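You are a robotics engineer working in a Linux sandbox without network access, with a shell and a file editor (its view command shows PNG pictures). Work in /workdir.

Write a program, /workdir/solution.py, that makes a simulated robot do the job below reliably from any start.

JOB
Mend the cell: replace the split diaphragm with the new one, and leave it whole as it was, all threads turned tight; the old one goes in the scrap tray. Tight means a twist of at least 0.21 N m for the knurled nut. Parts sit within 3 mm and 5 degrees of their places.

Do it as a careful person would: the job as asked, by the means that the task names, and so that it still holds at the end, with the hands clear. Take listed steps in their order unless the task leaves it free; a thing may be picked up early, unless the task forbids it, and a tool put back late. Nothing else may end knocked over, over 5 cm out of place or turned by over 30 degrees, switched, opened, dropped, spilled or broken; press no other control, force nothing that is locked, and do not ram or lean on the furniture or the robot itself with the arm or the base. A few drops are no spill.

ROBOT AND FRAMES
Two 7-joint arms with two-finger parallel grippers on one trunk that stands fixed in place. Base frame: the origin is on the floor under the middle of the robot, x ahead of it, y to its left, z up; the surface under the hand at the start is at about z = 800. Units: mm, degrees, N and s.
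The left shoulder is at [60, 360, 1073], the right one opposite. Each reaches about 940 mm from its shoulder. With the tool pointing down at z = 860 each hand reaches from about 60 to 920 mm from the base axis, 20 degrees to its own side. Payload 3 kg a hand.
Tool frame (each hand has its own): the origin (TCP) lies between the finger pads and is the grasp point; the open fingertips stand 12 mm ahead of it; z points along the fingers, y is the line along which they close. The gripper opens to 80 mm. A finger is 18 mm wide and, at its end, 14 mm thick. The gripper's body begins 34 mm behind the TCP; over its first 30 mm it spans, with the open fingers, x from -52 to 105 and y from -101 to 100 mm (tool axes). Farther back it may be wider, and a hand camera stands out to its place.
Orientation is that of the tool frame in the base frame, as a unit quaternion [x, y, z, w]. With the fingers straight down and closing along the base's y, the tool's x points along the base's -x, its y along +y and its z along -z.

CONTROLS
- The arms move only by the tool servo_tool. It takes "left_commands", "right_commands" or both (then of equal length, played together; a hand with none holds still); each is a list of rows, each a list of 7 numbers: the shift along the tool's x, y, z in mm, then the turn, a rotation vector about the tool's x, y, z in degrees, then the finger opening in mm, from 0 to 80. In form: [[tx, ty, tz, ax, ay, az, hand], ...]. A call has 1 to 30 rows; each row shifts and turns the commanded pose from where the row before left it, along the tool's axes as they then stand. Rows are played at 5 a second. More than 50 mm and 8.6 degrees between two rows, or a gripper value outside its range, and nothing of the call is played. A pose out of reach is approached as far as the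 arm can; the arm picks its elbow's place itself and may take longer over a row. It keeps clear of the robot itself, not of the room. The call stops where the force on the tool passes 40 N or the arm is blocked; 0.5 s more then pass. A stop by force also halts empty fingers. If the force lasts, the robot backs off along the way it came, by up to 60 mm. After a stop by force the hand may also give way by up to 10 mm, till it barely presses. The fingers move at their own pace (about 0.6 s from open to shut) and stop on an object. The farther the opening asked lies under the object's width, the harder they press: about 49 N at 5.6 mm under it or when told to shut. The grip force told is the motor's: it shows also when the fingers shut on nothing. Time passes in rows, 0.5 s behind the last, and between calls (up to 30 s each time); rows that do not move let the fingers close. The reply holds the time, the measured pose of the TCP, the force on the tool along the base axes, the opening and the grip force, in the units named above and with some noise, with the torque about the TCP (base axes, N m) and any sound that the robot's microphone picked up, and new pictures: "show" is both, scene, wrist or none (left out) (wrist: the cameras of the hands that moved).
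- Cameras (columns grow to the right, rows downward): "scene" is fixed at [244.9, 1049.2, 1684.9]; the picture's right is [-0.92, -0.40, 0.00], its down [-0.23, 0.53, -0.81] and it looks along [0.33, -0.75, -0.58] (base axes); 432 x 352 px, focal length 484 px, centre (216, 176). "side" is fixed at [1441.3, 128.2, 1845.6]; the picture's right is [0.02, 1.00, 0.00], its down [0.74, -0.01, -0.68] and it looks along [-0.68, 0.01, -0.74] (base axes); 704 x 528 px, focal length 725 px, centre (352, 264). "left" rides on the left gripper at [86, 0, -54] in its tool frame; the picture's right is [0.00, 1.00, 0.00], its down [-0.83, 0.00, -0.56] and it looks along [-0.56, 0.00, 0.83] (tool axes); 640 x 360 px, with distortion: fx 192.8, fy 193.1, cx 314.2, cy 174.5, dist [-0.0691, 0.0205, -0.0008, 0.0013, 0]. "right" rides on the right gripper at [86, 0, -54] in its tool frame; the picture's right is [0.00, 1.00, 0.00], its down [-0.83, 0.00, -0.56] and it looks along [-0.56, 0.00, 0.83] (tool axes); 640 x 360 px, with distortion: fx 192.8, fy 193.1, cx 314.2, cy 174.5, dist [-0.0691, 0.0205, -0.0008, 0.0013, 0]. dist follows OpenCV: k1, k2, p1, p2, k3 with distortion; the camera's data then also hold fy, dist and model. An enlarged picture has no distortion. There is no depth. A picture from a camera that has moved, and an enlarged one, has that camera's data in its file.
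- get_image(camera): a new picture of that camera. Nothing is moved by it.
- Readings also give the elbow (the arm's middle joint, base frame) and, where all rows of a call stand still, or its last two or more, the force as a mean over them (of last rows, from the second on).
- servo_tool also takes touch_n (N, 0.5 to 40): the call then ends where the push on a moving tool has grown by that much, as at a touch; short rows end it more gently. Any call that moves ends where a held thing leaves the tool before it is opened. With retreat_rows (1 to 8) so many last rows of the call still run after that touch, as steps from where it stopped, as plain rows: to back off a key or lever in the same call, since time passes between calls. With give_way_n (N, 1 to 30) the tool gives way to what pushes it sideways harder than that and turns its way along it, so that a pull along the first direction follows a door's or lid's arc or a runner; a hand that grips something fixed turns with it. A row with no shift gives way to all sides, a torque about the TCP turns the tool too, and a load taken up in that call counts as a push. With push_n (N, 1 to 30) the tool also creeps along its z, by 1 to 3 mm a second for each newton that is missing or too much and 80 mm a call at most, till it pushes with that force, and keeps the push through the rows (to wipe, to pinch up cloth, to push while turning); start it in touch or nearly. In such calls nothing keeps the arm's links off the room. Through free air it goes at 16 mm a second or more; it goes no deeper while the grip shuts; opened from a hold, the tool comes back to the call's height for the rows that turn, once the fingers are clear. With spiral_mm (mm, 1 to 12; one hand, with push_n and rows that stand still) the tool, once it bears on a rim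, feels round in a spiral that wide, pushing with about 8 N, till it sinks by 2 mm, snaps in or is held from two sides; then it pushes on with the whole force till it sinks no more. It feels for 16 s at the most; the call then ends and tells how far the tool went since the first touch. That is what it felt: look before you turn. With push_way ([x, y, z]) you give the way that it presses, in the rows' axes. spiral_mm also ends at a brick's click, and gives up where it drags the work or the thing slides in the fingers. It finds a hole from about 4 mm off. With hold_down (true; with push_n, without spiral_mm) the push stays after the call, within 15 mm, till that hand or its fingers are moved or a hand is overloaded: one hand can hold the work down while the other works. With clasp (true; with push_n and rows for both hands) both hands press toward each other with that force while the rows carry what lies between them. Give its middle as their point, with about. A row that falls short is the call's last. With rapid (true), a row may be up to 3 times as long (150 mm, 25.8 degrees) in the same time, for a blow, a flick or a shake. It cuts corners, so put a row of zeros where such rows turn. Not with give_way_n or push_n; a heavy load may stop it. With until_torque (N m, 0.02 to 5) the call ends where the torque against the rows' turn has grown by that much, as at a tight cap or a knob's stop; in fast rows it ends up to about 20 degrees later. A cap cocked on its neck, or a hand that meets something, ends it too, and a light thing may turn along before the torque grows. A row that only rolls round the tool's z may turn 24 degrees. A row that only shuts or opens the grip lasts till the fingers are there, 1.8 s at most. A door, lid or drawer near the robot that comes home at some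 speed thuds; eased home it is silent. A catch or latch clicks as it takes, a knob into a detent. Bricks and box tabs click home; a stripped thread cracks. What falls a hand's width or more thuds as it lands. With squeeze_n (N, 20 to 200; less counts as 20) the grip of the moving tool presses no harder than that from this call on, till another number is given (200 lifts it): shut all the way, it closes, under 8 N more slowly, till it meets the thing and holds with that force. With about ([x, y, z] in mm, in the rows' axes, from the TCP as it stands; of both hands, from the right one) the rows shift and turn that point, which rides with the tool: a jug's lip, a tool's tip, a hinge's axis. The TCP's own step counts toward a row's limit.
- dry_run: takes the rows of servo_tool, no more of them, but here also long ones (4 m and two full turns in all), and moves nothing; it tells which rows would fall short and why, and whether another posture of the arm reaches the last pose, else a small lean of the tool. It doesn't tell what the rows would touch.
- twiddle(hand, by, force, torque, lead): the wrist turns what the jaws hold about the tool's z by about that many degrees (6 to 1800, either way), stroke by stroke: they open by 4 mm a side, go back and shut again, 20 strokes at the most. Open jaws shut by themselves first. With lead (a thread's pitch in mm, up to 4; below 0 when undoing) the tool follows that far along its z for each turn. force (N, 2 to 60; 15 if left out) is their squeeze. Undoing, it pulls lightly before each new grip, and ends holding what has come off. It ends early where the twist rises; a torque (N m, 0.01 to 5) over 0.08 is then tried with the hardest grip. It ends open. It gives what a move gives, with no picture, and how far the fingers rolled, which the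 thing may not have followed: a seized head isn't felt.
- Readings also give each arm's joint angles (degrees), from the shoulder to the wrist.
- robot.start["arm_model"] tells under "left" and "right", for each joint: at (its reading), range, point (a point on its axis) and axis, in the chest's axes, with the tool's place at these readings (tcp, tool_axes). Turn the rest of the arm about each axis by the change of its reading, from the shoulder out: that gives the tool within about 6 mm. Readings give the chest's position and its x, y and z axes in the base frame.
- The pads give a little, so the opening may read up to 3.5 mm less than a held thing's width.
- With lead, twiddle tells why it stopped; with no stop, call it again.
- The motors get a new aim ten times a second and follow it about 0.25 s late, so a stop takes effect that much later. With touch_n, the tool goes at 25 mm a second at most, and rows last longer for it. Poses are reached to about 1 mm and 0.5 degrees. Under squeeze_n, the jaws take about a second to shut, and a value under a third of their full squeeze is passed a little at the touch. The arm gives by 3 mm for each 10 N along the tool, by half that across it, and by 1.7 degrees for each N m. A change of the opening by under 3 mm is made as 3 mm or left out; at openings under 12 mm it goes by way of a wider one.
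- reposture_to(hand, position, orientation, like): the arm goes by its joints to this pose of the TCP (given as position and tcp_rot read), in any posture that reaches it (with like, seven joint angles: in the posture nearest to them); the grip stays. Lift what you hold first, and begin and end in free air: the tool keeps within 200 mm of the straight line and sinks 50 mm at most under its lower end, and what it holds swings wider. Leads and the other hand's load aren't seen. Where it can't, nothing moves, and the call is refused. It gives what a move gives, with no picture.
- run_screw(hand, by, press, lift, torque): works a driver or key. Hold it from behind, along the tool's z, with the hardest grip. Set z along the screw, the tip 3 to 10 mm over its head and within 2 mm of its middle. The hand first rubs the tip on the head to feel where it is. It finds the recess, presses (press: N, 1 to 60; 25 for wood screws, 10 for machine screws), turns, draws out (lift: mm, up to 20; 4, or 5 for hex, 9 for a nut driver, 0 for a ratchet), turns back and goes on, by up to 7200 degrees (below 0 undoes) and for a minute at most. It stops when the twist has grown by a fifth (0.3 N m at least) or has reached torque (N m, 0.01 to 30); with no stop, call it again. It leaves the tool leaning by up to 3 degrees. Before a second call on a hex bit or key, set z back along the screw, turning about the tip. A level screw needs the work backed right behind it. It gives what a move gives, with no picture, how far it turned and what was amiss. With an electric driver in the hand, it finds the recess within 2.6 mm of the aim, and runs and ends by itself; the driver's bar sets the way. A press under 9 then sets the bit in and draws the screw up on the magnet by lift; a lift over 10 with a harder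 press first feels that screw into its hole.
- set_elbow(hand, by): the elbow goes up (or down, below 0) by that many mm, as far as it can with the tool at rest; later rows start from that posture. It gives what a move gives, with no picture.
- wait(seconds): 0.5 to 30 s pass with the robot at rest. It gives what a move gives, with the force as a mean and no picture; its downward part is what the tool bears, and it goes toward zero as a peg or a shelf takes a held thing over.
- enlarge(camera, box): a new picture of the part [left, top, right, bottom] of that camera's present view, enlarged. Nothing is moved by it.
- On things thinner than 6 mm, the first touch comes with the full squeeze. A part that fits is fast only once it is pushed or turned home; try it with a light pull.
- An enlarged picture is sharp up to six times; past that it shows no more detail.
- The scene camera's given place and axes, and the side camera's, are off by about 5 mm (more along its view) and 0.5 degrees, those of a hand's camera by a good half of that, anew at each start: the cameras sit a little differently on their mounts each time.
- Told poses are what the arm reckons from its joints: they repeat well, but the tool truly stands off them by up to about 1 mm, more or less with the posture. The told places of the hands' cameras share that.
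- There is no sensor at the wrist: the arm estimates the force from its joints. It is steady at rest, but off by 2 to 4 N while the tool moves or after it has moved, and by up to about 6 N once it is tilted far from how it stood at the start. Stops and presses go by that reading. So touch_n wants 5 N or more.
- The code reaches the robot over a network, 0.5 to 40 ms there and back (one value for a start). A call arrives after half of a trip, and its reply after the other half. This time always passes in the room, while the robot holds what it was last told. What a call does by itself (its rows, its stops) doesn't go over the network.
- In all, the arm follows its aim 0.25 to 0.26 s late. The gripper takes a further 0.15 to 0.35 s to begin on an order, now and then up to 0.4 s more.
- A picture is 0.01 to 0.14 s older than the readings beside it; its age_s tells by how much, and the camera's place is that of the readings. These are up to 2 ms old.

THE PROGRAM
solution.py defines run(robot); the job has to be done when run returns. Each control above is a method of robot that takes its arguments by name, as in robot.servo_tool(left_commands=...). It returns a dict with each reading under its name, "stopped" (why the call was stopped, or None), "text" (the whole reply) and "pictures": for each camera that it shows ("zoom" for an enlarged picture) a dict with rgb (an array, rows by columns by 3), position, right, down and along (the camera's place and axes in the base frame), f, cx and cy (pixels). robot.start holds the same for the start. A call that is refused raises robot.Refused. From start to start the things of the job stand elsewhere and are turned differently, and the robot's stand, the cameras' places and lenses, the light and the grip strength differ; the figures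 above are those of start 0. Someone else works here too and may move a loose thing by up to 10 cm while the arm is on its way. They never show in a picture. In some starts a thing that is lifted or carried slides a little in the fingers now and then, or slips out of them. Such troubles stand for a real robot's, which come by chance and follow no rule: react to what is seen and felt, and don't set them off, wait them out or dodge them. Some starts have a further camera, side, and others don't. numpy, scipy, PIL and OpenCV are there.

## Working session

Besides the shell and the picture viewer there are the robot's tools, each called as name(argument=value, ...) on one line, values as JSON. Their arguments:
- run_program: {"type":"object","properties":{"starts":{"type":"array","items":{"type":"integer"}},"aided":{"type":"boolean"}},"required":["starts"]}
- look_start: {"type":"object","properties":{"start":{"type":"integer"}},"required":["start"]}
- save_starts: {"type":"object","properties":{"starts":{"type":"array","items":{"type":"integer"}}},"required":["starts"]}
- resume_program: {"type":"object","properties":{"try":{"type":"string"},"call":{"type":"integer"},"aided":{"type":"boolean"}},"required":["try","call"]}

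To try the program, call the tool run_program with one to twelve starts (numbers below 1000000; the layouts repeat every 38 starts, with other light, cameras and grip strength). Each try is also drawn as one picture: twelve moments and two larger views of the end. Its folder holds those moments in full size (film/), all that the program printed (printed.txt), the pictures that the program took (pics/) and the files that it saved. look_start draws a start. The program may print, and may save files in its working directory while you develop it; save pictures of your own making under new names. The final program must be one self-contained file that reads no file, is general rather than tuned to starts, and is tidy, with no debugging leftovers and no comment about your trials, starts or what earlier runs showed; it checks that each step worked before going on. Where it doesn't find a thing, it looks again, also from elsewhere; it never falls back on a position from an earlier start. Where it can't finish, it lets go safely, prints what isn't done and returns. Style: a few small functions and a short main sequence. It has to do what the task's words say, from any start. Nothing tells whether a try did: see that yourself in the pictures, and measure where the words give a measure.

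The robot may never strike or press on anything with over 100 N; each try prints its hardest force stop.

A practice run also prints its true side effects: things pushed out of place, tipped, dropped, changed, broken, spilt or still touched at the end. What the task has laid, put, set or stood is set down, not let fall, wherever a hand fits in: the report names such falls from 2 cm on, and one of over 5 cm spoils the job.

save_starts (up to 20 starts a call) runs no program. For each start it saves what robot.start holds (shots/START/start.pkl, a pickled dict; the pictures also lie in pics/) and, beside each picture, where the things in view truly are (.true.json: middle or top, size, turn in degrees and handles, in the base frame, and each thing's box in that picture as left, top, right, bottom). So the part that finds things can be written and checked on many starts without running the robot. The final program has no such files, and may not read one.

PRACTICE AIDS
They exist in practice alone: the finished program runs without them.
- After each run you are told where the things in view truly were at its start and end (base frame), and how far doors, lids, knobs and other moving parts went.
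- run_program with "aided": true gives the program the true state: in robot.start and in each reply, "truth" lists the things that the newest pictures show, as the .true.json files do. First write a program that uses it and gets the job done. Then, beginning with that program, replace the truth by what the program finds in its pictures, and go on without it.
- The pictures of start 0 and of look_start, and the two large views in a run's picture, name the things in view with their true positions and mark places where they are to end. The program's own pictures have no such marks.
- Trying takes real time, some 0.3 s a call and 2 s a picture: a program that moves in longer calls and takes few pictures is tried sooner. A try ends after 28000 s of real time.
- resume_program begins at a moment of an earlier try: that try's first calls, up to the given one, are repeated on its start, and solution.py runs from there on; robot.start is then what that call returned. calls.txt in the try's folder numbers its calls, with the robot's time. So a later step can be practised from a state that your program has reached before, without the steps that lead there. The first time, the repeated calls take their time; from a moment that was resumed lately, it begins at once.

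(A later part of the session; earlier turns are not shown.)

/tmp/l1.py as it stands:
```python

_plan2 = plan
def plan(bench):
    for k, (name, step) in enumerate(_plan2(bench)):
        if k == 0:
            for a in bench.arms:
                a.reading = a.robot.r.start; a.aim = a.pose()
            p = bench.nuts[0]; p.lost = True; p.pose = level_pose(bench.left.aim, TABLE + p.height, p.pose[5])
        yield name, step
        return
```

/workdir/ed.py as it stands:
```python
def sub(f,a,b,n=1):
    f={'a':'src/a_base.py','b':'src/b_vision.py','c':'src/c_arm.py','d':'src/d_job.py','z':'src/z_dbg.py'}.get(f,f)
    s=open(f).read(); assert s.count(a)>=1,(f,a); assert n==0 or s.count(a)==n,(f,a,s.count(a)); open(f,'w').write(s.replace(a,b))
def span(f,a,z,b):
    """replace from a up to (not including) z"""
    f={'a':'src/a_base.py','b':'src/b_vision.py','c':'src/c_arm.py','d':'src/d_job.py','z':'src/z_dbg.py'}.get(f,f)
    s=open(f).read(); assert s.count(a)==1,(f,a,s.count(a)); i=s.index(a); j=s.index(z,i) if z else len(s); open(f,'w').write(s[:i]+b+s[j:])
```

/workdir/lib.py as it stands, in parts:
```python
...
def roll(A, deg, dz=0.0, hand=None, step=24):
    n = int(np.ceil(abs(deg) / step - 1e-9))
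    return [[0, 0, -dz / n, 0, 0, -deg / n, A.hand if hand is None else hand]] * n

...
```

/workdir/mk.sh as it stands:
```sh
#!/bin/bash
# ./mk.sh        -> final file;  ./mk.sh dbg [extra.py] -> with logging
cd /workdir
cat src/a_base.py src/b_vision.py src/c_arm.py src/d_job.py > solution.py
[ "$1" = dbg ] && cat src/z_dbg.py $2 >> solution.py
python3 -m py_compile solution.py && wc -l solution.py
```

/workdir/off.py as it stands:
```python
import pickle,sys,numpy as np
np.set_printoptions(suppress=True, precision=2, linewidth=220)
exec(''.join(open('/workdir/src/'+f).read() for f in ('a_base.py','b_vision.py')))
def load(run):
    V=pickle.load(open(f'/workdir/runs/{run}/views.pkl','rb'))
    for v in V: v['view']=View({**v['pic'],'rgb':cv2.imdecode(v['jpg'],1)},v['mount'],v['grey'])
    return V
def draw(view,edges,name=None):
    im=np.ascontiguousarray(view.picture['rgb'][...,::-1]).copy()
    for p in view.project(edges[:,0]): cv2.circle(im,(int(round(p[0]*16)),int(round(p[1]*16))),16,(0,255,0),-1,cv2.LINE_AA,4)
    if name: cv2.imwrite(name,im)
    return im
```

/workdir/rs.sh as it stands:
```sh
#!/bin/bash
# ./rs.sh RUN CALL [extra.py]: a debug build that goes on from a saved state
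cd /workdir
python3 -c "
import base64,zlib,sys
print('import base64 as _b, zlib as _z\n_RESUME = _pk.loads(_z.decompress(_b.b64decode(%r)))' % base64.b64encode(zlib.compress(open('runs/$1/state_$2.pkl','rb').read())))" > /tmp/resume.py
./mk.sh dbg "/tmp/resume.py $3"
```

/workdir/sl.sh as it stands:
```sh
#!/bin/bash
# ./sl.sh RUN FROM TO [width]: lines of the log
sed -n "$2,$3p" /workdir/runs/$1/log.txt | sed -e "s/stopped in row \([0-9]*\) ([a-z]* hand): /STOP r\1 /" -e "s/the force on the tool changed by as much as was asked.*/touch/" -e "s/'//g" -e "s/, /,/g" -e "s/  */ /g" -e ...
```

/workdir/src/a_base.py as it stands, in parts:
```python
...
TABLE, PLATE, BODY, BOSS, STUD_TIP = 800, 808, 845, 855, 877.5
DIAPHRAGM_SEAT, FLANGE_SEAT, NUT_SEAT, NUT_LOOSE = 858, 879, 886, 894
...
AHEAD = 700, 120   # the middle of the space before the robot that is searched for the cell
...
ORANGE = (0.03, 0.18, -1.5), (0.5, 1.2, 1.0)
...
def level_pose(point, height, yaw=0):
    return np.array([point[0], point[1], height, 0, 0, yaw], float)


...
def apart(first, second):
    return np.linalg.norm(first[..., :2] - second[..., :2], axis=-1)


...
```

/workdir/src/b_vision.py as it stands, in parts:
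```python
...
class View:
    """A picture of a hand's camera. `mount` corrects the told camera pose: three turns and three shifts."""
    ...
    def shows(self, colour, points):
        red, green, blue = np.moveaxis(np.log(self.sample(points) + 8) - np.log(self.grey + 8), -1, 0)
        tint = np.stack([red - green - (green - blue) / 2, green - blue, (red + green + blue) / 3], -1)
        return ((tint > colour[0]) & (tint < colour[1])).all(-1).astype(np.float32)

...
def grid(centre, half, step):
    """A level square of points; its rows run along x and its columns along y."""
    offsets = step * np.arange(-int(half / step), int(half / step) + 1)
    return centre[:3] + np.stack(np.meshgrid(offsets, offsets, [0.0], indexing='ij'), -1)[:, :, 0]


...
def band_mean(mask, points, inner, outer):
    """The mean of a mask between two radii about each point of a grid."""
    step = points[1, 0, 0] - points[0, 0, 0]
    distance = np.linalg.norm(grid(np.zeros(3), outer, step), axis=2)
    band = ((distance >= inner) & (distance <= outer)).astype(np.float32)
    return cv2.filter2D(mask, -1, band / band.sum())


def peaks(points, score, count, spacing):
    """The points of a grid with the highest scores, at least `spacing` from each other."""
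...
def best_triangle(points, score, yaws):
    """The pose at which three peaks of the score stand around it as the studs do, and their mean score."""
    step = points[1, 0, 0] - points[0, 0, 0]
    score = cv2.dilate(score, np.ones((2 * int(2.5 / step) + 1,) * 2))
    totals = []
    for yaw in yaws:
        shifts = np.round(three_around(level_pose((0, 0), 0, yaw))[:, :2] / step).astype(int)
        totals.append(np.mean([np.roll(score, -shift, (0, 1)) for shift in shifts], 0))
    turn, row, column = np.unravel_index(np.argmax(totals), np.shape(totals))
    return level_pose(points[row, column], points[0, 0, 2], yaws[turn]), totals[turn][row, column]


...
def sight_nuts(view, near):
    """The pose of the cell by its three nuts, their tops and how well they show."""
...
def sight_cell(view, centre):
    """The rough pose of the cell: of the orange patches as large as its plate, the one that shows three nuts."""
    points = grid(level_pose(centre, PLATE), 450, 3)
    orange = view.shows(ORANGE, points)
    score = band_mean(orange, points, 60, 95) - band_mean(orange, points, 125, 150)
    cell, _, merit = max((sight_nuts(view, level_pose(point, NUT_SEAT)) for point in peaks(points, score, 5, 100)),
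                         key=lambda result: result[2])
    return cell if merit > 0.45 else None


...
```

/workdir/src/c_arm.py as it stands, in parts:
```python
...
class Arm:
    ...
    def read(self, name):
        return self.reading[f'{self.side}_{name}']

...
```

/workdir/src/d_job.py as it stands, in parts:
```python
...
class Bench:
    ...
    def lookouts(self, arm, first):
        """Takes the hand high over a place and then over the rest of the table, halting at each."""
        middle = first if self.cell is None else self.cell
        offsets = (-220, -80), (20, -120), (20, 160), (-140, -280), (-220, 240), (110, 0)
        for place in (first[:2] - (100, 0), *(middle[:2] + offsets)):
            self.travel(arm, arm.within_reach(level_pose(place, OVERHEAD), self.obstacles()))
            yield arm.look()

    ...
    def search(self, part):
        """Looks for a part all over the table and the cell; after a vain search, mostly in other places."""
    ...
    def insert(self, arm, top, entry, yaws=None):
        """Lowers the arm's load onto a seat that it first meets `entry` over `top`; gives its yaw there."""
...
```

View /tmp/m.png

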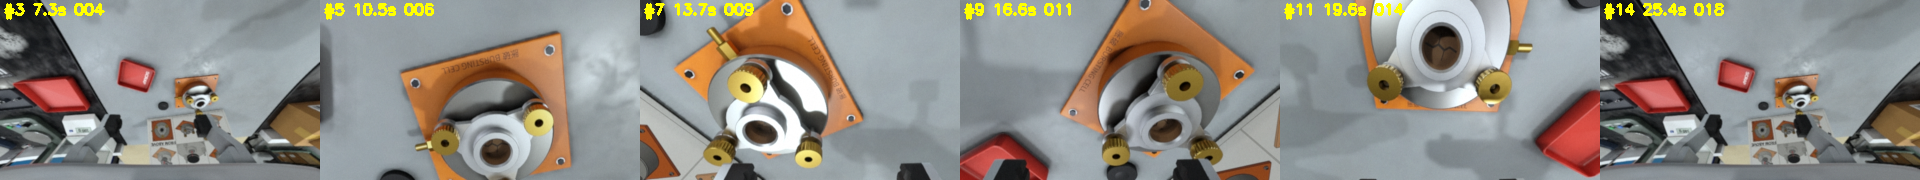

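```bash
cd /workdir && cat > /tmp/e.py <<'EOF'
from ed import *
sub('d', "(-140, -280), (-220, 240), (110, 0)", "(-140, -280), (-220, 240), (-320, 40), (110, 0)")
sub('b', "as the studs do, and their mean score.", "as the studs do, and the lowest of them.")
sub('b', """        totals.append(np.mean([np.roll(score, -shift, (0, 1)) for shift in shifts], 0))""",
 """        totals.append(np.min([np.roll(score, -shift, (0, 1)) for shift in shifts], 0))""")
sub('b', "return cell if merit > 0.45 else None", "return cell if merit > 0.4 else None")
EOF
PYTHONPATH=. python3 /tmp/e.py
cat > /tmp/t2.py <<'EOF'
import sys; sys.path.insert(0,'/workdir')
from off import *
import glob,re
for p in sorted(glob.glob('/workdir/runs/*/views.pkl')):
    run=p.split('/')[-2]
    if not (run[:3] in ('054','047','039','037') or int(run.split('start')[1])%38 in (7,17,24)): continue
    try: V=pickle.load(open(p,'rb'))[:9]
    except Exception as e: continue
    if len(V)<9 or not isinstance(V[0],dict) or V[0].get('n',99)>5 or V[0]['near'] is not None: continue
    for v in V: v['view']=View({**v['pic'],'rgb':cv2.imdecode(v['jpg'],1)},v['mount'],v['grey'])
    view=V[0]['view']; centre=level_pose(AHEAD,TABLE)
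    points = grid(level_pose(centre, PLATE), 450, 3)
    orange = view.shows(ORANGE, points)
    score = band_mean(orange, points, 60, 95) - band_mean(orange, points, 125, 150)
    res=[sight_nuts(view, level_pose(pt, NUT_SEAT)) for pt in peaks(points, score, 5, 100)]
    res.sort(key=lambda r:-r[2]); cell,tops,merit=res[0]
    near=[sight_nuts(v['view'],v['near']) for v in V if v['near'] is not None][:6]
    print(run,cell[[0,1,5]].round(),'%.2f'%merit,'next %.2f'%max([r[2] for r in res if apart(r[0],cell)>10]+[0]),np.array([r[2] for r in near]),np.array([apart(r[0],near[0][0]) for r in near]).round(),flush=True)
EOF
timeout 570 python3 /tmp/t2.py; ls runs/054_start4579/ | grep state; grep -n "=====" runs/054_start4579/log.txt | tail -4
```

```text
018_start45 [756. 280.   9.] 0.29 next 0.17 [0.86 0.64 0.78 0.87 0.11] [ 0.  1.  2.  1. 75.]
022_start7 [755. 272.   9.] 0.26 next 0.20 [0.85 0.68 0.78 0.88 0.9  0.8 ] [0. 0. 3. 3. 2. 2.]
023_start17 [768. 265.   3.] 0.72 next 0.25 [0.76 0.67 0.86 0.89 0.88 0.82] [0. 4. 3. 7. 4. 4.]
027_start387 [786. 293.   3.] 0.60 next 0.20 [0.64 0.62 0.77 0.87 0.9  0.77] [0. 4. 1. 4. 2. 2.]
034_start777 [764. 268.   3.] 0.56 next 0.22 [0.88 0.7  0.84 0.91 0.85 0.83] [0. 4. 4. 7. 2. 3.]
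035_start24 [779. 236.   0.] 0.71 next 0.24 [0.73 0.67 0.86 0.86 0.9  0.83] [ 0.  4.  3.  6.  8. 10.]
036_start24 [780. 236.   0.] 0.73 next 0.27 [0.75 0.67 0.86 0.88 0.91 0.83] [ 0.  4.  2.  6.  8. 10.]
036_start7 [756. 278.   9.] 0.26 next 0.21 [0.86 0.62 0.77 0.87 0.91 0.81] [0. 0. 3. 2. 1. 2.]
037_start781 [674.  71.  -3.] 0.75 next 0.23 [0.88 0.8  0.81 0.84 0.87 0.76] [0. 3. 5. 9. 6. 6.]
037_start782 [642.  77.  -3.] 0.72 next 0.19 [0.86 0.74 0.71 0.89 0.85 0.78] [0. 2. 2. 4. 4. 3.]
037_start783 [627. 222.   3.] 0.65 next 0.25 [0.85 0.65 0.78 0.87 0.81 0.78] [0. 3. 4. 7. 6. 7.]
037_start784 [783. 230.   0.] 0.60 next 0.18 [0.85 0.64 0.82 0.86 0.91 0.87] [0. 3. 3. 5. 5. 4.]
037_start785 [694. 170.  -3.] 0.74 next 0.20 [0.82 0.7  0.85 0.86 0.79 0.6 ] [ 0.  8.  4. 12.  8.  8.]
037_start786 [640. 127.   6.] 0.70 next 0.16 [0.89 0.83 0.81 0.88 0.85 0.81] [0. 2. 0. 2. 0. 1.]
037_start787 [732.  66.   0.] 0.68 next 0.17 [0.89 0.82 0.73 0.88 0.9  0.79] [0. 4. 2. 4. 1. 0.]
037_start788 [723.  82.  -9.] 0.64 next 0.23 [0.83 0.62 0.83 0.87 0.84 0.75] [ 0.  7.  2. 11.  4.  5.]
037_start790 [722.  80.  -9.] 0.69 next 0.17 [0.88 0.76 0.81 0.89 0.86 0.78] [0. 4. 0. 2. 5. 6.]
037_start791 [630. -18.  -6.] 0.74 next 0.12 [0.89 0.76 0.76 0.81 0.9  0.88] [ 0.  6.  6. 12.  6.  7.]
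037_start792 [740. 106.   3.] 0.70 next 0.18 [0.87 0.76 0.78 0.87 0.92 0.87] [0. 4. 1. 5. 8. 8.]
037_start794 [650. 208.   0.] 0.69 next 0.31 [0.89 0.71 0.86 0.86 0.83 0.75] [0. 4. 4. 8. 4. 3.]
039_start1902 [752. 215.   6.] 0.61 next 0.21 [0.87 0.75 0.79 0.89 0.87 0.86] [ 0.  6.  5. 11.  7.  4.]
039_start1904 [642. -32.  -9.] 0.78 next 0.13 [0.89 0.82 0.78 0.87 0.86 0.8 ] [0. 0. 2. 4. 3. 1.]
039_start1907 [756. 277.   9.] 0.26 next 0.21 [0.88 0.71 0.75 0.88 0.88 0.84] [0. 1. 4. 4. 4. 6.]
039_start1909 [749.  44.  -6.] 0.73 next 0.21 [0.86 0.7  0.78 0.89 0.88 0.72] [0. 2. 2. 4. 4. 2.]
039_start1913 [698. 100.  -3.] 0.73 next 0.22 [0.87 0.74 0.78 0.88 0.86 0.78] [0. 2. 3. 6. 7. 7.]
039_start1916 [661. 140.  -6.] 0.75 next 0.17 [0.87 0.7  0.8  0.9  0.88 0.8 ] [0. 1. 1. 2. 5. 5.]
039_start1919 [712. 156.   0.] 0.72 next 0.18 [0.87 0.69 0.76 0.86 0.9  0.87] [0. 3. 1. 4. 5. 5.]
039_start1922 [643.  78.  -3.] 0.74 next 0.16 [0.87 0.76 0.79 0.9  0.88 0.85] [0. 2. 2. 4. 2. 2.]
039_start1925 [693. 172.  -3.] 0.71 next 0.18 [0.86 0.68 0.82 0.88 0.82 0.74] [0. 2. 2. 6. 1. 1.]
039_start1929 [754. 174.  -3.] 0.64 next 0.18 [0.84 0.6  0.84 0.86 0.88 0.9 ] [0. 1. 2. 2. 1. 1.]
039_start1933 [650.  58.  -3.] 0.76 next 0.24 [0.88 0.79 0.68 0.85 0.88 0.88] [0. 3. 2. 5. 1. 0.]
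039_start1936 [660.   7.   3.] 0.76 next 0.15 [0.89 0.81 0.73 0.85 0.88 0.83] [0. 4. 4. 8. 5. 1.]
047_start2281 [652.  33.  -6.] 0.76 next 0.20 [0.84 0.76 0.76 0.87 0.81 0.79] [0. 5. 4. 9. 3. 4.]
047_start2283 [656.  28.  -6.] 0.71 next 0.18 [0.88 0.82 0.79 0.86 0.87 0.85] [0. 2. 3. 5. 4. 3.]
047_start2285 [716.  40.  -6.] 0.70 next 0.14 [0.88 0.68 0.73 0.87 0.89 0.82] [0. 3. 6. 7. 8. 7.]
047_start2288 [640. 112.  -3.] 0.69 next 0.16 [0.86 0.74 0.78 0.89 0.87 0.86] [0. 3. 0. 2. 2. 1.]
047_start2290 [656.  66.   0.] 0.74 next 0.18 [0.85 0.73 0.69 0.85 0.88 0.86] [0. 4. 5. 9. 8. 8.]
047_start2292 [630.  68.   0.] 0.69 next 0.22 [0.88 0.82 0.66 0.83 0.86 0.84] [0. 1. 2. 4. 2. 3.]
047_start2294 [650. 248.   3.] 0.56 next 0.15 [0.87 0.59 0.86 0.89 0.87 0.89] [0. 2. 2. 4. 3. 4.]
047_start2297 [774. 270.   3.] 0.65 next 0.31 [0.85 0.62 0.86 0.82 0.84 0.83] [0. 6. 3. 9. 3. 4.]
047_start2301 [672.  70.  -3.] 0.69 next 0.22 [0.88 0.78 0.77 0.87 0.87 0.81] [0. 3. 2. 5. 4. 2.]
047_start2307 [732.  70.   0.] 0.74 next 0.18 [0.86 0.79 0.8  0.91 0.87 0.79] [0. 2. 1. 2. 4. 5.]
047_start2311 [626. -18.  -6.] 0.80 next 0.18 [0.88 0.85 0.65 0.84 0.86 0.82] [0. 4. 6. 9. 6. 4.]
047_start2315 [669. 164.  -6.] 0.75 next 0.21 [0.88 0.69 0.79 0.9  0.87 0.83] [0. 1. 1. 2. 4. 3.]
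054_start4560 [728. 154.  -6.] 0.70 next 0.23 [0.87 0.7  0.81 0.91 0.86 0.89] [0. 1. 2. 1. 6. 5.]
054_start4562 [760. 228.   6.] 0.71 next 0.22 [0.86 0.6  0.81 0.82 0.88 0.83] [0. 3. 6. 9. 3. 3.]
054_start4567 [756. 280.   6.] 0.26 next 0.19 [0.18 0.62 0.32 0.1  0.17 0.64] [ 0. 61. 60. 91.  0. 61.]
054_start4569 [750.  46.  -6.] 0.72 next 0.28 [0.87 0.7  0.76 0.91 0.87 0.8 ] [0. 4. 2. 5. 2. 2.]
054_start4573 [698. 102.  -3.] 0.75 next 0.21 [0.88 0.76 0.7  0.87 0.89 0.85] [0. 2. 2. 3. 5. 5.]
054_start4579 [712. 158.   0.] 0.70 next 0.17 [0.85 0.68 0.84 0.89 0.81 0.86] [0. 0. 3. 4. 7. 7.]
054_start4580 [747. 232.   0.] 0.67 next 0.21 [0.83 0.62 0.87 0.89 0.92 0.83] [0. 1. 2. 3. 2. 6.]
054_start4589 [750. 171.  -3.] 0.69 next 0.19 [0.87 0.69 0.86 0.91 0.92 0.88] [0. 2. 3. 5. 2. 2.]
054_start4592 [740. 106.   3.] 0.73 next 0.18 [0.88 0.8  0.78 0.85 0.87 0.8 ] [0. 2. 4. 6. 2. 1.]
054_start4593 [645.  58.  -3.] 0.73 next 0.15 [0.88 0.85 0.77 0.89 0.88 0.85] [0. 3. 2. 5. 1. 1.]
054_start4596 [656.   5.   3.] 0.79 next 0.12 [0.89 0.76 0.67 0.76 0.87 0.81] [0. 5. 2. 5. 4. 3.]
054_start4597 [732.  -0.  -9.] 0.67 next 0.14 [0.82 0.72 0.78 0.9  0.82 0.78] [0. 3. 2. 4. 4. 4.]
state_117.pkl
state_125.pkl
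state_161.pkl
state_176.pkl
state_18.pkl
state_191.pkl
state_210.pkl
state_282.pkl
state_315.pkl
state_38.pkl
state_389.pkl
state_466.pkl
state_74.pkl
state_81.pkl
290: 574.8 ===== fit the flange call 282
325: 632.4 ===== screw a nut on call 315
402: 779.0 ===== screw a nut on call 389
482: 928.9 ===== screw a nut on call 466
```

```bash
cd /workdir && sed -i 's/return cell if merit > 0.4 else None/return cell if merit > 0.45 else None/' src/b_vision.py && sed 's/nuts\[0\]/nuts[2]/' /tmp/l1.py > /tmp/l3.py && ./rs.sh 054_start4579 466 /tmp/l3.py
```

```text
1446 solution.py
```

resume_program(try="054_start4579", call=481, aided=true)

```text
start 4579: the program ran to its end; ended at 1132 s after 86 calls; force stops 0; side effects: none; picture: runs/055_start4579/film.png
truly, at the start (base frame, mm): new diaphragm middle [806.0, -14.0, 805.0], turned 27.0 degrees; clamp flange middle [726.0, 160.0, 869.0], turned -89.0 degrees; knurled nut middle [766.0, 161.0, 876.0], turned -89.0 degrees; knurled nut middle [686.0, 113.0, 876.0], turned -89.0 degrees; knurled nut middle [684.0, 206.0, 876.0], turned -89.0 degrees; split diaphragm middle [712.0, 160.0, 852.0], turned -89.0 degrees; scrap tray top [663.0, -60.0, 803.0], turned 159.0 degrees; scrap tray middle [663.0, -60.0, 815.0], turned 159.0 degrees
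truly, at the end (base frame, mm): new diaphragm middle [712.0, 160.0, 852.0], turned 24.0 degrees; clamp flange middle [726.0, 161.0, 869.0], turned -89.0 degrees; knurled nut middle [766.0, 161.0, 876.0], turned -41.0 degrees; knurled nut middle [686.0, 113.0, 876.0], turned 141.0 degrees; knurled nut middle [684.0, 206.0, 876.0], turned 36.0 degrees; split diaphragm middle [664.0, -61.0, 809.0], turned -142.0 degrees; scrap tray top [663.0, -60.0, 803.0], turned 159.0 degrees; retest tray middle [654.0, -486.0, 817.0], turned -91.0 degrees
The cell is mended.
```

```bash
cd /workdir && ./sl.sh 055_start4579 1 400 200 | grep -E "SIGHT.*OK|squeeze_n: 45|LIKELY|SETB" | cut -c1-170
```

```text
 959.8 LIKELY #471 nut [array([334.88,171.24,810. ]),array([724.88, 79.74,810. ]),array([667.88,100.74,865. ])]
 965.8 SIGHT #475 nut 2 near [334.88 171.24 816. ] -> OK mid [333.57 169.8 812.44] tilt [60. 30.] yaw 389 q89% e15 rival 141 6.7 [(knurled n,[333.0,170.0,812.0],59)]
 981.2 SIGHT #478 nut 1 near [326.1 165.48 817.49] -> OK mid [333.04 168.62 811.6 ] tilt [59. 30.] yaw 389 q89% e11 [(knurled n,[333.0,170.0,812.0],59)]
 986.9 #482 l 1 {squeeze_n: 45} p [324.3,164.5,821.3] F [0.6,-1.9,-0.4] o 27.3 33.2 j [49,6,4,162,-86,48,-17] 
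1011.2 LIKELY #493 nut [array([504.38, -1.26,810. ]),array([732.38, 84.24,810. ]),array([772.88,184.74,865. ])]
1017.0 SIGHT #497 nut 2 near [504.38 -1.26 816. ] -> OK mid [503.34 -1.01 809.54] tilt [ 0. -166.] yaw 140 q92% e14 rival 177 7.7 [(knurled n,[503.0,0.0,810.0],0)]
1028.4 SIGHT #500 nut 1 near [503.36 -1. 819.54] -> OK mid [503.06 -0.82 810.29] tilt [ 0. 62.] yaw 140 q89% e10 [(knurled n,[503.0,0.0,810.0],0)]
1034.3 #504 l 1 {squeeze_n: 45} p [502.8,-1.0,823.1] F [0.5,1.1,-0.8] o 27.3 36.6 j [36,27,2,123,-2,30,1] 
1041.0 SIGHT #507 nut 1 near [687.04 111.83 929. ] -> OK mid [687.12 111.39 918.83] tilt [ 0. -22.] yaw 65 q80% e9 [(knurled n,[687.0,112.0,919.0],0)]
1056.2 SIGHT #516 nut 1 near [687.04 111.83 894. ] -> OK mid [687.01 111.77 882.89] tilt [ 1. -12.] yaw 0 q87% e10 [(knurled n,[686.0,113.0,883.0],0)]
1126.0 SIGHT #550 nut 1 near [687.04 111.83 886. ] -> OK mid [686.2 111.66 875.85] tilt [ 0. -8.] yaw -0 q81% e9 [(knurled n,[686.0,113.0,876.0],0)]
```

```bash
cd /workdir && for r in 4579 4596; do n=$(grep -n "does not sit right" runs/054_start$r/log.txt | head -1 | cut -d: -f1); ./sl.sh 054_start$r $((n-17)) $((n+1)) 190; echo; done
```

```text
 439.1 ===== fit the new diaphragm call 210
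 442.2 #211 l 11 {} p [803.3,-13.3,875.3] F [-0.1,0.5,-1.8] o 63.0 0.0 j [24,64,5,51,-7,55,9] 
 443.2 #212 l 1 {} p [803.3,-13.2,876.5] F [-0.3,-0.5,-0.8] o 68.0 0.1 j [24,63,5,51,-7,55,9] 
 443.2 SIGHT #213 new diaphragm 1 near [806.5 -14.21 811.31] -> OK mid [806.39 -14.74 805.45] tilt [ 1. 180.] yaw 301 q93% e8 [(new diaph,[806.0,-14.0,805.0],0)]
 446.0 #214 l 11 {touch_n: 8} p [802.7,-14.2,827.7] F [1.2,1.4,-0.2] o 68.0 0.1 j [25,68,4,49,-7,52,9] 
 447.1 #215 l 3 {touch_n: 8} p [804.4,-13.9,819.9] F [0.5,-0.7,-3.1] o 68.0 0.0 j [25,70,4,47,-7,52,9] 
 448.0 #216 l 2 {touch_n: 8} p [804.2,-13.8,816.0] F [-1.5,0.2,-1.7] o 68.0 0.0 j [25,70,4,46,-7,52,9] 
 449.1 #217 l 1 {squeeze_n: 45} p [804.2,-13.8,816.4] F [-1.0,0.4,-0.6] o 46.0 4.2 j [25,70,4,46,-7,52,9] 
 451.4 #218 l 9 {touch_n: 20} p [804.3,-13.8,851.1] F [0.9,0.8,-3.5] o 46.0 4.2 j [25,66,5,49,-7,53,9] 
 456.7 #219 l 23 {} p [711.0,160.5,898.5] F [1.5,0.1,-1.3] o 46.0 3.7 j [-1,32,19,104,-3,36,-42] 
 456.7 SIGHT #220 new diaphragm 1 near [712.88 159.24 893. ] -> OK mid [712.47 158.82 887.06] tilt [ 0. -168.] yaw -59 q96% e8 [(new diaph,[712.0,160.0,887.0],0)]
 458.4 #221 l 5 {touch_n: 8} p [710.9,160.5,880.8] F [-1.0,2.0,-0.9] o 46.0 4.3 j [-1,34,18,104,-3,35,-42] 
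 459.5 #222 l 3 {touch_n: 8} p [712.2,161.0,873.8] F [0.9,0.2,-2.7] o 46.0 4.2 j [-1,35,18,104,-4,34,-42] 
 460.4 #223 l 2 {touch_n: 8} p [710.8,160.6,870.5] F [-0.2,-0.4,0.5] o 46.0 3.2 j [-1,35,18,104,-4,34,-42] 
 461.5 #224 l 1 {} p [710.5,161.0,869.0] F [1.0,0.8,-0.1] o 63.0 0.0 j [-1,35,18,104,-4,33,-42] 
 463.0 #225 l 5 {} p [710.4,161.3,929.5] F [0.3,0.3,-1.7] o 63.0 0.0 j [-2,29,19,104,-2,39,-42] 
 463.0 SIGHT #226 new diaphragm 1 near [712.88 159.24 858. ] -> OK mid [716.36 150. 849.39] tilt [ 0. 43.] yaw -59 q43% e4 [(new diaph,[709.0,157.0,856.0],12)]
 463.0 SETBACK the new diaphragm does not sit right
 464.2 #227 l 1 {} p [710.4,161.2,929.6] F [0.5,0.1,-1.8] o 79.8 0.0 j [-2,29,19,104,-2,39,-42] 

 499.0 ===== fit the new diaphragm call 253
 502.7 #254 l 14 {} p [774.1,56.3,875.2] F [-1.2,1.9,-0.1] o 62.8 0.1 j [22,56,1,61,-1,64,18] 
 503.8 #255 l 1 {} p [774.0,56.3,875.2] F [-1.3,1.9,0.0] o 67.5 0.1 j [22,56,1,61,-1,64,18] 
 503.8 SIGHT #256 new diaphragm 1 near [773.72 55.99 811.65] -> OK mid [773.96 55.84 805.32] tilt [ 1. 174.] yaw 125 q96% e8 [(new diaph,[774.0,56.0,805.0],0)]
 506.6 #257 l 11 {touch_n: 8} p [774.2,56.4,826.5] F [-0.9,1.2,1.9] o 67.5 0.0 j [22,60,1,60,-1,60,18] 
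 507.7 #258 l 3 {touch_n: 8} p [774.0,56.4,818.1] F [-0.9,1.0,0.9] o 67.5 0.0 j [22,61,1,60,-1,59,18] 
 508.6 #259 l 2 {touch_n: 8} p [774.0,54.9,814.2] F [0.0,0.7,-0.5] o 67.5 0.0 j [23,62,1,59,-1,59,18] 
 509.8 #260 l 1 {squeeze_n: 45} p [774.0,54.9,814.3] F [0.6,0.4,-0.4] o 45.2 4.1 j [23,62,1,59,-1,59,18] 
 512.1 #261 l 9 {touch_n: 20} p [773.6,55.5,849.3] F [-0.8,0.6,-0.2] o 45.2 3.7 j [22,58,1,61,-1,61,18] 
 516.0 #262 l 16 {rapid: True} p [656.2,9.1,896.7] F [-1.8,1.6,0.0] o 45.2 3.6 j [21,37,11,93,-8,52,-19] 
 516.0 SIGHT #263 new diaphragm 1 near [657.54 9.84 893. ] -> OK mid [656.27 8.76 887.83] tilt [ 1. 51.] yaw -54 q84% e7 [(new diaph,[657.0,9.0,888.0],0)]
 517.6 #264 l 5 {touch_n: 8} p [658.0,10.3,879.2] F [-1.7,0.0,0.6] o 45.2 3.6 j [20,38,11,93,-8,50,-20] 
 518.7 #265 l 3 {touch_n: 8} p [657.2,10.0,870.3] F [-1.1,0.3,2.0] o 45.2 4.0 j [21,39,11,93,-8,49,-20] 
 519.6 #266 l 2 {touch_n: 8} p [658.2,10.1,868.8] F [-2.9,1.1,4.5] o 45.6 4.5 j [21,39,11,92,-8,49,-20] 
 520.8 #267 l 1 {} p [657.4,11.0,866.8] F [-1.6,2.0,0.8] o 62.4 0.1 j [20,39,11,93,-8,48,-20] 
 522.3 #268 l 5 {} p [657.6,10.4,927.2] F [-2.5,0.9,1.2] o 62.4 0.1 j [20,34,12,92,-7,55,-21] 
 522.3 SIGHT #269 new diaphragm 1 near [657.54 9.84 858. ] -> OK mid [662.28 5.66 849.82] tilt [ 0. -169.] yaw -54 q65% e5 [(new diaph,[661.0,12.0,856.0],12)]
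 522.3 SETBACK the new diaphragm does not sit right
 523.3 #270 l 1 {} p [657.6,10.3,927.2] F [-2.4,0.8,1.2] o 79.6 0.2 j [20,34,12,92,-7,55,-21] 
```

```bash
cd /workdir && cat exp_soft.py | head -40; cat > /tmp/t4.py <<'EOF'
import glob,re,numpy as np
num=lambda s:[float(x) for x in re.findall(r'-?\d+\.?\d*',s)]
for p in sorted(glob.glob('/workdir/runs/*/log.txt')):
    run=p.split('/')[-2]
    if int(run[:3])<33: continue
    L=open(p).read().split('\n')
    for i,l in enumerate(L):
        if re.search(r'SIGHT #\d+ new diaphragm 1 near \[[^\]]* 893\. ',l):
            j=next((j for j in range(i+1,min(i+9,len(L))) if 'SIGHT' in L[j]),None)
            if j is None or ' 858. ' not in L[j]: continue
            mid=num(re.search(r'mid (\[.*?\])',l).group(1)); P=lambda k:np.array(num(re.search(r' p (\[.*?\])',L[k]).group(1))); F=lambda k:np.array(num(re.search(r' F (\[.*?\])',L[k]).group(1)))
            seat=num(re.search(r'near (\[.*?\])',l).group(1)); yaw=np.radians(num(re.search(r'yaw (\S+)',l).group(1))[0])
            ax=np.array([[np.cos(yaw),np.sin(yaw),0],[-np.sin(yaw),np.cos(yaw),0],[0,0,1]])
            a=ax@(mid+P(j-3)-P(i-1)-[seat[0],seat[1],860.5]); b=ax@(mid+P(j-2)-P(i-1)-[seat[0],seat[1],860.5])
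            nxt=next(x for x in L[j+1:] if 'SETBACK' in x or '=====' in x or 'FELT' in x or not x)
            print(run[:3],run[9:],a.round(1),b.round(1),'dF %.1f'%(F(j-3)-F(j-4))[2],'BAD' if 'SETB' in nxt else re.search(r'\] (\S+)',nxt).group(1) if 'FELT' in nxt else '')
EOF
python3 /tmp/t4.py | sed -e 's/  */ /g' | paste - - | column -t -s$'\t'
```

```text
def _save(name, pic): cv2.imwrite(name, np.asarray(pic['rgb'])[..., ::-1])
def plan(bench):
    _S['bench'] = bench
    yield 'cell', bench.find_cell
    def exp():
        arm, part = bench.left, bench.new
        bench.leaflet = sight_leaflet(next(bench.lookouts(arm, bench.cell)), bench.cell)
        bench.search(part)
        grip = nominal_grip(0)
        yaw, _ = bench.rate(arm, part, part.pose, grip)
        bench.travel(arm, raised(hand_poses(part.pose, grip, [yaw])[0], 60))
        arm.set_fingers(68); bench.confirm(arm, part)
        arm.lower(hand_poses(part.pose, grip, [yaw])[0])
        for g in (56, 52, 49, 46, 42, 38, 30, 46, 62):
            arm.set_fingers(g, squeeze_n=200)
            r = arm.robot.wait(seconds=0.5)
            _log('GAP', g, r['left_opening'], r['left_gripper_force'], [(t['name'], t['centre'], t['size']) for t in r.get('truth') or [] if 'new' in t['name']])
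            _save('g%d_%d.png' % (_S['n'], g), arm.look(part.pose, 45).picture)
        for g in (50, 46, 40):
            bench.confirm(arm, part)
            arm.set_fingers(g)
            arm.move(raised(arm.aim, 35), step=5, touch_n=32)
            v = arm.look(raised(part.pose, 35), 45); _save('h%d_%d.png' % (_S['n'], g), v.picture)
            sight(v, part, raised(part.pose, 35), 10, heights=(0, -3, -6), tilt=6)
            here = arm.aim.copy()
            arm.move(here + [-80, 60, 80, 0, 0, -70], here)
            v = arm.look(raised(part.pose, 35), 45); _save('i%d_%d.png' % (_S['n'], g), v.picture)
            sight(v, part, raised(part.pose, 35), 10, heights=(0, -3, -6), tilt=6)
            _log('press', arm.press(raised(here, -35), 6))
            arm.set_fingers(64)
            arm.move(raised(here, -35))
        arm.move(raised(here, 80))
        for y in (-180, 90):
            arm.move(np.r_[arm.aim[:5], arm.bearing(arm.aim) + y])
        for by in (200, 200, -30, 200):
            r = arm.robot.set_elbow(hand='left', by=by)
            _log('ELBOW', by, r['time_s'], r['left_position'], r['left_joint angles'], r['left_elbow'], r['text'][-400:])
    yield 'exp', expbash: column: command not found
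```

```bash
cd /workdir && python3 /tmp/t4.py | sed -e 's/  */ /g; s/\[ /[/g; s/ \]/]/g' | paste - -
```

```text
034 761 [0.4 0.5 -1.1] [0.3 0.7 -2.2] dF 2.6 0.00	034 763 [0.5 -0.2 -1.8] [0.5 -0.2 -2.8] dF 3.0 0.00
034 764 [-0.4 0.2 -1.3] [-0.1 0.1 -2.6] dF 2.8 -0.20	034 765 [-0.1 -0.7 -0.3] [0. -0.7 -2.3] dF 3.5 0.10
034 766 [0.2 -0.1 -0.1] [0.1 -0.1 -0.2] dF 3.7 -0.30	034 771 [0.2 -0. -0.9] [-0.7 -0. -2.7] dF 3.1 0.20
034 773 [0.4 0.3 -1.6] [-0.2 0.5 -3.2] dF 3.8 0.30	034 774 [0.2 -0.1 -2.] [-0. 0.2 -3.3] dF 1.9 0.10
034 775 [0.5 -0. -1.2] [0.6 -0.3 -2.6] dF 2.9 -0.10	034 776 [-0.4 -0.5 -1.5] [-0.5 0.4 -3.6] dF 1.6 -0.10
034 777 [-0.1 0.1 1.] [-0.3 0.1 0.9] dF 5.6 -0.10	034 778 [0. -0.3 -0.9] [-0.1 0. -2.8] dF 1.5 0.10
035 22 [0.1 -0.3 -1.3] [0. 0.1 -2.6] dF 3.1 0.10	035 23 [-0.2 0.3 -1.5] [0.7 0.6 -2.6] dF 3.3 -0.10
035 24 [-0.1 0.2 0.2] [-0.2 0.2 0.2] dF 5.3 0.10	035 26 [-0.1 -0.4 -1.] [-0.3 0.6 -2.] dF 3.4 -0.30
035 27 [0.3 0.4 -1.] [0.3 0.2 -2.5] dF 3.5 BAD	035 27 [0.1 -0.5 -2.] [0.6 -0.5 -1.3] dF 1.7 0.00
035 28 [0.9 -0.1 -1.] [0.6 -0.1 -2.9] dF 2.6 0.00	035 30 [0. 0.2 -0.8] [0.3 0.1 -2.7] dF 4.1 -0.10
035 32 [-0.4 0.9 -2.6] [-0.4 0.9 -2.7] dF 2.0 -0.10	035 34 [-0.2 1.1 -3.5] [-0.2 1.1 -3.1] dF -1.9 -0.30
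036 0 [0.6 -0.1 -1.1] [0.4 0.4 -2.5] dF 2.6 -0.20	036 12 [0.4 0.4 -1.8] [0.2 0.4 -2.6] dF 1.5 -0.10
036 2 [-0.2 -0.1 -1.2] [-0.5 0.1 -2.8] dF 2.9 -0.10	036 20 [-0.3 0.1 -0.7] [-0.4 -0. -1.9] dF 2.0 -0.10
036 22 [-0.6 -0.2 -0.7] [-0.9 -0.1 -2.3] dF 1.9 -0.30	036 24 [-0.7 -0.1 -0.8] [-0.3 0. -2.4] dF 4.3 -0.50
036 25 [-0.1 -0.4 -0.5] [-0.2 -0.6 -2.5] dF 2.4 0.10	036 31 [0.1 0.4 -1.5] [-0. 0.2 -2.7] dF 1.8 -0.20
036 9 [-0.4 0.2 -0.8] [-0.2 0.3 -3.1] dF 4.1 BAD	036 9 [-0. -0.5 -3.] [-0. -0.5 -2.9] dF -0.7 -0.10
037 781 [-0.1 -0.9 -1.5] [-1. -0.2 -2.7] dF 2.0 0.00	037 782 [-0.1 -0.4 -0.7] [-0.7 0. -2.2] dF 3.3 0.10
037 783 [0.2 0.8 -1.] [0.2 1. -2.3] dF 1.5 -0.20	037 784 [0.2 0.1 -0.5] [0.1 0.3 -1.7] dF 2.0 -0.20
037 785 [-0.3 0.1 -1.5] [-0.2 0. -2.6] dF 1.6 -0.20	037 786 [0.2 0.8 -1.3] [0.1 0.8 -2.4] dF 2.7 -0.10
037 787 [-0.5 0.2 -1.2] [-0.6 0.2 -2.6] dF 3.3 -0.20	037 788 [-0.4 -0.1 -0.5] [-1. 0.7 -2.6] dF 2.7 0.30
037 790 [-0.5 0.3 -1.5] [-0.4 0.1 -2.5] dF 2.1 -0.10	037 791 [0.2 0.2 -1.2] [0.2 0. -2.5] dF 0.9 0.00
037 792 [-0.1 -0.4 -1.8] [-0.3 -0.4 -3.] dF 1.8 0.00	037 794 [0.7 -0. -1.6] [0.7 -0.5 -2.9] dF 2.2 -0.10
039 1902 [-0.1 -0.7 -0.4] [-0.8 0.4 -2.3] dF 2.4 -0.40	039 1904 [0.8 0.1 -1.1] [0.6 0.1 -2.3] dF 2.4 -0.10
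039 1913 [-0.2 -0.9 -1.] [-1.1 0.2 -3.1] dF 2.4 -0.10	039 1916 [0.1 0.3 -1.4] [0.1 0.3 -2.6] dF 3.7 -0.10
039 1919 [-0.6 -0.5 -1.1] [-0.7 0. -2.9] dF 2.9 0.00	039 1922 [0.2 -0. -1.2] [0. 0.3 -2.5] dF 2.1 -0.40
039 1925 [-0. 0.1 0.1] [-0.1 0.1 -0.] dF 3.6 -0.30	039 1929 [-0.1 -0. -0.9] [-0.2 -0.1 -1.] dF 4.4 -0.40
039 1933 [-0.3 0.3 -2.] [0. 0.4 -3.] dF 3.2 0.00	039 1936 [-0.3 -0.1 -1.1] [-0.5 -0. -2.6] dF 2.9 0.20
041 1909 [0.2 -0.5 -1.2] [-0.2 0.3 -3.1] dF 3.4 -0.20	043 3812 [-0.5 -0.4 -0.1] [-0.6 -0.3 -0.2] dF 0.5 -0.10
046 3812 [-0.1 -0.5 -0.9] [0. -0.4 -2.4] dF 2.9 0.10	047 2281 [0.9 -0.2 -1.2] [-0.1 -0.9 -3.4] dF 3.5 -0.50
047 2283 [-0.4 -0.6 -0.9] [-0.5 -0.7 -1.] dF 4.3 -0.10	047 2288 [-0.1 -0.1 -0.8] [-0.2 -0.1 -1.] dF 4.2 0.00
047 2290 [-0.4 0.5 -0.8] [-0.6 0.4 -2.7] dF 3.8 -0.10	047 2292 [0.4 0.3 -1.7] [-0.1 -0.4 -2.9] dF 2.7 -0.10
047 2294 [-0. 0.3 -0.] [-0.2 0.2 -1.8] dF 2.8 -0.20	047 2297 [0. 0.7 -0.5] [0.2 0.4 -2.4] dF 2.9 -0.20
047 2301 [-0.4 -0.3 -1.2] [-0.4 -0.3 -1.3] dF 0.2 -0.20	047 2307 [0.3 0.1 -1.6] [0.2 0.1 -2.9] dF 1.1 -0.30
047 2311 [0. 0.6 -0.4] [-0.5 -0.3 -2.8] dF 3.1 -0.20	047 2315 [-0.2 0.4 -1.2] [0.1 0.4 -2.6] dF 0.8 -0.10
054 4560 [-0.2 0.1 -1.6] [-0.1 0.4 -2.8] dF 4.0 0.40	054 4562 [-0.4 -0.7 -2.4] [-0.4 -0.6 -2.4] dF 1.0 -0.20
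054 4569 [0.9 -0.6 -1.3] [0.5 -0.6 -2.5] dF 2.1 0.20	054 4573 [-0.4 -0. -1.3] [-0.2 0.1 -3.] dF 1.0 -0.10
054 4579 [-0. -0.7 -1.4] [-0.5 -0.7 -2.9] dF 3.2 BAD	054 4579 [-0.1 0.2 -0.8] [-0.5 -0. -3.1] dF 3.8 -0.10
054 4580 [0.2 0.3 -1.5] [-0. -0.2 -3.2] dF 2.6 -0.10	054 4589 [0.2 0.1 -0.1] [-0.2 -0.5 -2.] dF 3.4 -0.10
054 4592 [0.9 -0.4 -0.9] [0.4 -0.2 -2.3] dF 2.4 0.10	054 4593 [-0.1 0.3 -0.1] [-0.3 0.4 -0.2] dF 4.5 0.10
054 4596 [0.5 0.5 -0.6] [-0.7 0.4 -2.6] dF 2.5 BAD	054 4596 [-0.3 0.3 -0.4] [-0.2 0.3 -2.3] dF 3.6 0.00
054 4597 [-0.1 -0.1 -1.2] [-0. -0.6 -1.6] dF 3.2 -0.20	
```

```bash
cd /workdir && cat tw.py | head -30; python3 tw.py 054_start4573 054_start4597 054_start4589 | cut -c1-420
```

```text
import re,sys,numpy as np
for run in sys.argv[1:]:
    log=open(f'runs/{run}/log.txt').read()
    for part in log.split('===== tighten a nut')[1:]:
        segs=part.split("{'squeeze_n': 200}")
        for pre,seg in zip(segs,segs[1:]):
            f=lambda s:re.findall(r'T \[([^\]]*)\] o ([\d.]+) ([\d.]+) j',s)
            I=[float(t.split(',')[2]) for t,o,g in f(pre)[-8:]]; T=[]
            for t,o,g in f(seg):
                if float(o)>30: break
                T.append(float(t.split(',')[2]))
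            T=np.array(T[1:])-np.mean(I)
            print(run[9:],'idle %.2f sd %.2f'%(np.mean(I),np.std(I)),'n',len(T),'mean %.2f'%T.mean(),'best3 %.2f'%np.convolve(T,[1/3]*3,'valid').max(),'grip',f(seg)[1][2], ' '.join('%d'%round(100*t) for t in T[:34]) if len(T)>45 else '')
4573 idle -0.04 sd 0.05 n 10 mean 0.42 best3 0.59 grip 39.8 
4573 idle 0.01 sd 0.02 n 27 mean 0.17 best3 0.33 grip 32.9 
4573 idle -0.09 sd 0.04 n 10 mean 0.40 best3 0.56 grip 40.2 
4597 idle 0.01 sd 0.07 n 31 mean 0.12 best3 0.41 grip 43.8 
4597 idle 0.03 sd 0.05 n 15 mean 0.29 best3 0.47 grip 42.6 
4597 idle -0.00 sd 0.05 n 21 mean 0.21 best3 0.46 grip 43.2 
4597 idle 0.03 sd 0.05 n 21 mean 0.20 best3 0.50 grip 35.4 
4589 idle 0.04 sd 0.09 n 38 mean 0.18 best3 0.35 grip 31.7 
4589 idle 0.00 sd 0.09 n 17 mean 0.29 best3 0.45 grip 37.3 
4589 idle 0.01 sd 0.08 n 14 mean 0.25 best3 0.44 grip 37.9 
```

```bash
cd /workdir && sed -e 's/for t in T\[:34\]) if len(T)>45/for t in T[:45]) if len(T)>24/' tw.py > /tmp/tw2.py && python3 /tmp/tw2.py $(ls runs | grep -E "^(054|047|037)_") | awk 'NF>14' | cut -c1-260
```

```text
781 idle 0.04 sd 0.04 n 25 mean 0.18 best3 0.40 grip 40.9 28 31 25 20 16 14 5 -30 -32 2 28 31 45 38 36 36 31 29 16 6 0 -15 8 25 54
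781 idle 0.09 sd 0.03 n 35 mean 0.16 best3 0.39 grip 36.8 30 19 4 4 -3 11 26 28 22 51 40 11 22 20 14 13 -20 -9 -25 -2 17 38 43 35 27 22 18 0 -1 1 -3 1 15 40 52
782 idle 0.10 sd 0.11 n 50 mean 0.13 best3 0.48 grip 31.7 8 10 11 12 -15 1 3 20 4 3 41 39 40 23 15 20 17 17 2 -9 -36 -8 24 28 17 24 35 14 -1 2 -5 6 -13 11 22 40 30 16 27 24 8 -7 2 4 -26
783 idle 0.15 sd 0.04 n 25 mean 0.21 best3 0.56 grip 32.2 25 25 21 3 -8 -1 -17 14 12 31 43 72 49 47 46 17 29 6 27 6 -14 -9 19 31 52
783 idle 0.24 sd 0.07 n 31 mean 0.22 best3 0.50 grip 30.1 27 22 26 -3 -1 17 16 2 3 -2 7 26 36 28 35 22 38 29 21 13 2 5 8 27 45 54 52 37 15 29 43
784 idle 0.13 sd 0.06 n 27 mean 0.22 best3 0.47 grip 38.8 9 13 16 -7 -7 17 27 29 42 59 41 24 32 22 29 15 15 -4 -19 12 22 50 41 37 28 28 30
785 idle 0.01 sd 0.07 n 25 mean 0.24 best3 0.47 grip 34.8 33 29 10 26 18 19 17 4 -24 15 42 47 49 43 25 28 19 35 19 10 12 -5 18 51 45
791 idle 0.07 sd 0.09 n 68 mean -0.04 best3 0.10 grip 35.7 -13 -2 -2 -3 15 -4 -22 -12 -13 2 8 -17 -14 4 -4 0 -4 6 6 -20 1 -19 4 -9 16 3 -17 15 31 -28 7 -12 -1 -13 -18 -6 -14 8 -9 14 -5 -10 -7 -2 -4
791 idle 0.08 sd 0.05 n 32 mean 0.13 best3 0.46 grip 34.2 -8 -16 -4 -3 -12 -4 -11 -7 11 19 -9 -16 -9 24 22 29 37 42 47 45 46 22 43 36 6 7 7 16 -4 1 15 43
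792 idle 0.23 sd 0.06 n 27 mean 0.18 best3 0.39 grip 37.6 22 17 31 22 6 10 7 -4 0 -4 2 26 51 40 23 14 32 31 29 8 16 7 1 19 32 31 38
794 idle 0.00 sd 0.05 n 26 mean 0.21 best3 0.40 grip 29.5 37 32 34 38 27 26 11 8 3 3 22 50 39 30 14 19 12 0 2 11 7 -7 24 28 40 34
2288 idle -0.05 sd 0.06 n 36 mean 0.18 best3 0.44 grip 36.7 14 6 15 12 7 -16 -4 -2 28 45 27 56 47 25 28 18 33 17 16 -6 -10 10 16 49 41 33 9 26 18 8 1 -3 7 -17 28 42
2290 idle 0.11 sd 0.04 n 25 mean 0.20 best3 0.41 grip 32.3 17 21 13 12 11 11 2 -1 15 32 36 32 33 42 45 35 23 27 20 12 -1 5 -3 25 38
2292 idle 0.10 sd 0.08 n 26 mean 0.19 best3 0.42 grip 35.3 1 -3 4 -14 7 14 16 22 39 48 29 49 36 29 22 6 23 -14 7 -10 -8 29 43 41 38 32
2297 idle 0.13 sd 0.04 n 28 mean 0.24 best3 0.55 grip 36.9 24 7 28 44 24 17 7 3 6 -17 10 24 38 52 61 50 53 13 27 23 24 17 4 -8 3 30 45 56
2311 idle 0.16 sd 0.07 n 25 mean 0.22 best3 0.52 grip 36.4 3 8 -7 5 -5 -14 10 8 28 50 32 61 44 50 45 27 29 27 14 0 5 11 27 42 51
2315 idle -0.05 sd 0.06 n 26 mean 0.23 best3 0.54 grip 32.6 15 29 13 10 18 20 16 -6 -22 10 30 51 53 48 60 54 48 15 22 26 0 6 0 2 35 61
4560 idle 0.02 sd 0.07 n 25 mean 0.22 best3 0.51 grip 32.5 33 28 25 16 6 2 -6 15 -2 19 33 33 58 62 19 33 30 11 28 8 16 14 -1 33 48
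4569 idle -0.18 sd 0.07 n 27 mean 0.22 best3 0.54 grip 35.9 4 -2 2 2 24 14 -8 5 8 26 30 52 50 56 56 40 44 36 26 12 8 18 22 -10 6 18 53
4573 idle 0.01 sd 0.02 n 27 mean 0.17 best3 0.33 grip 32.9 31 31 18 22 19 16 -26 -6 11 17 35 26 32 26 33 23 14 11 12 2 -2 -19 1 24 37 30 32
4580 idle 0.11 sd 0.03 n 27 mean 0.21 best3 0.47 grip 42.6 22 30 40 34 37 33 30 18 20 18 7 2 -7 25 32 60 48 19 29 19 21 11 3 1 -15 -2 34
4589 idle 0.04 sd 0.09 n 38 mean 0.18 best3 0.35 grip 31.7 15 20 7 10 2 -3 -8 24 25 24 44 28 32 37 17 42 29 15 11 -1 -12 4 21 41 24 32 28 26 15 17 24 -1 0 -9 17 19 41 33
4597 idle 0.01 sd 0.07 n 31 mean 0.12 best3 0.41 grip 43.8 -2 4 7 15 5 15 8 7 11 17 7 7 9 6 3 -1 -1 3 4 8 2 6 16 -2 13 20 36 48 40 32 45
```

```bash
cd /workdir && mkdir -p old/src_056 && cp src/*.py old/src_056/ && ./mk.sh && awk 'length>120' solution.py | wc -l && ./mk.sh dbg
```

```text
1349 solution.py
0
1434 solution.py
```

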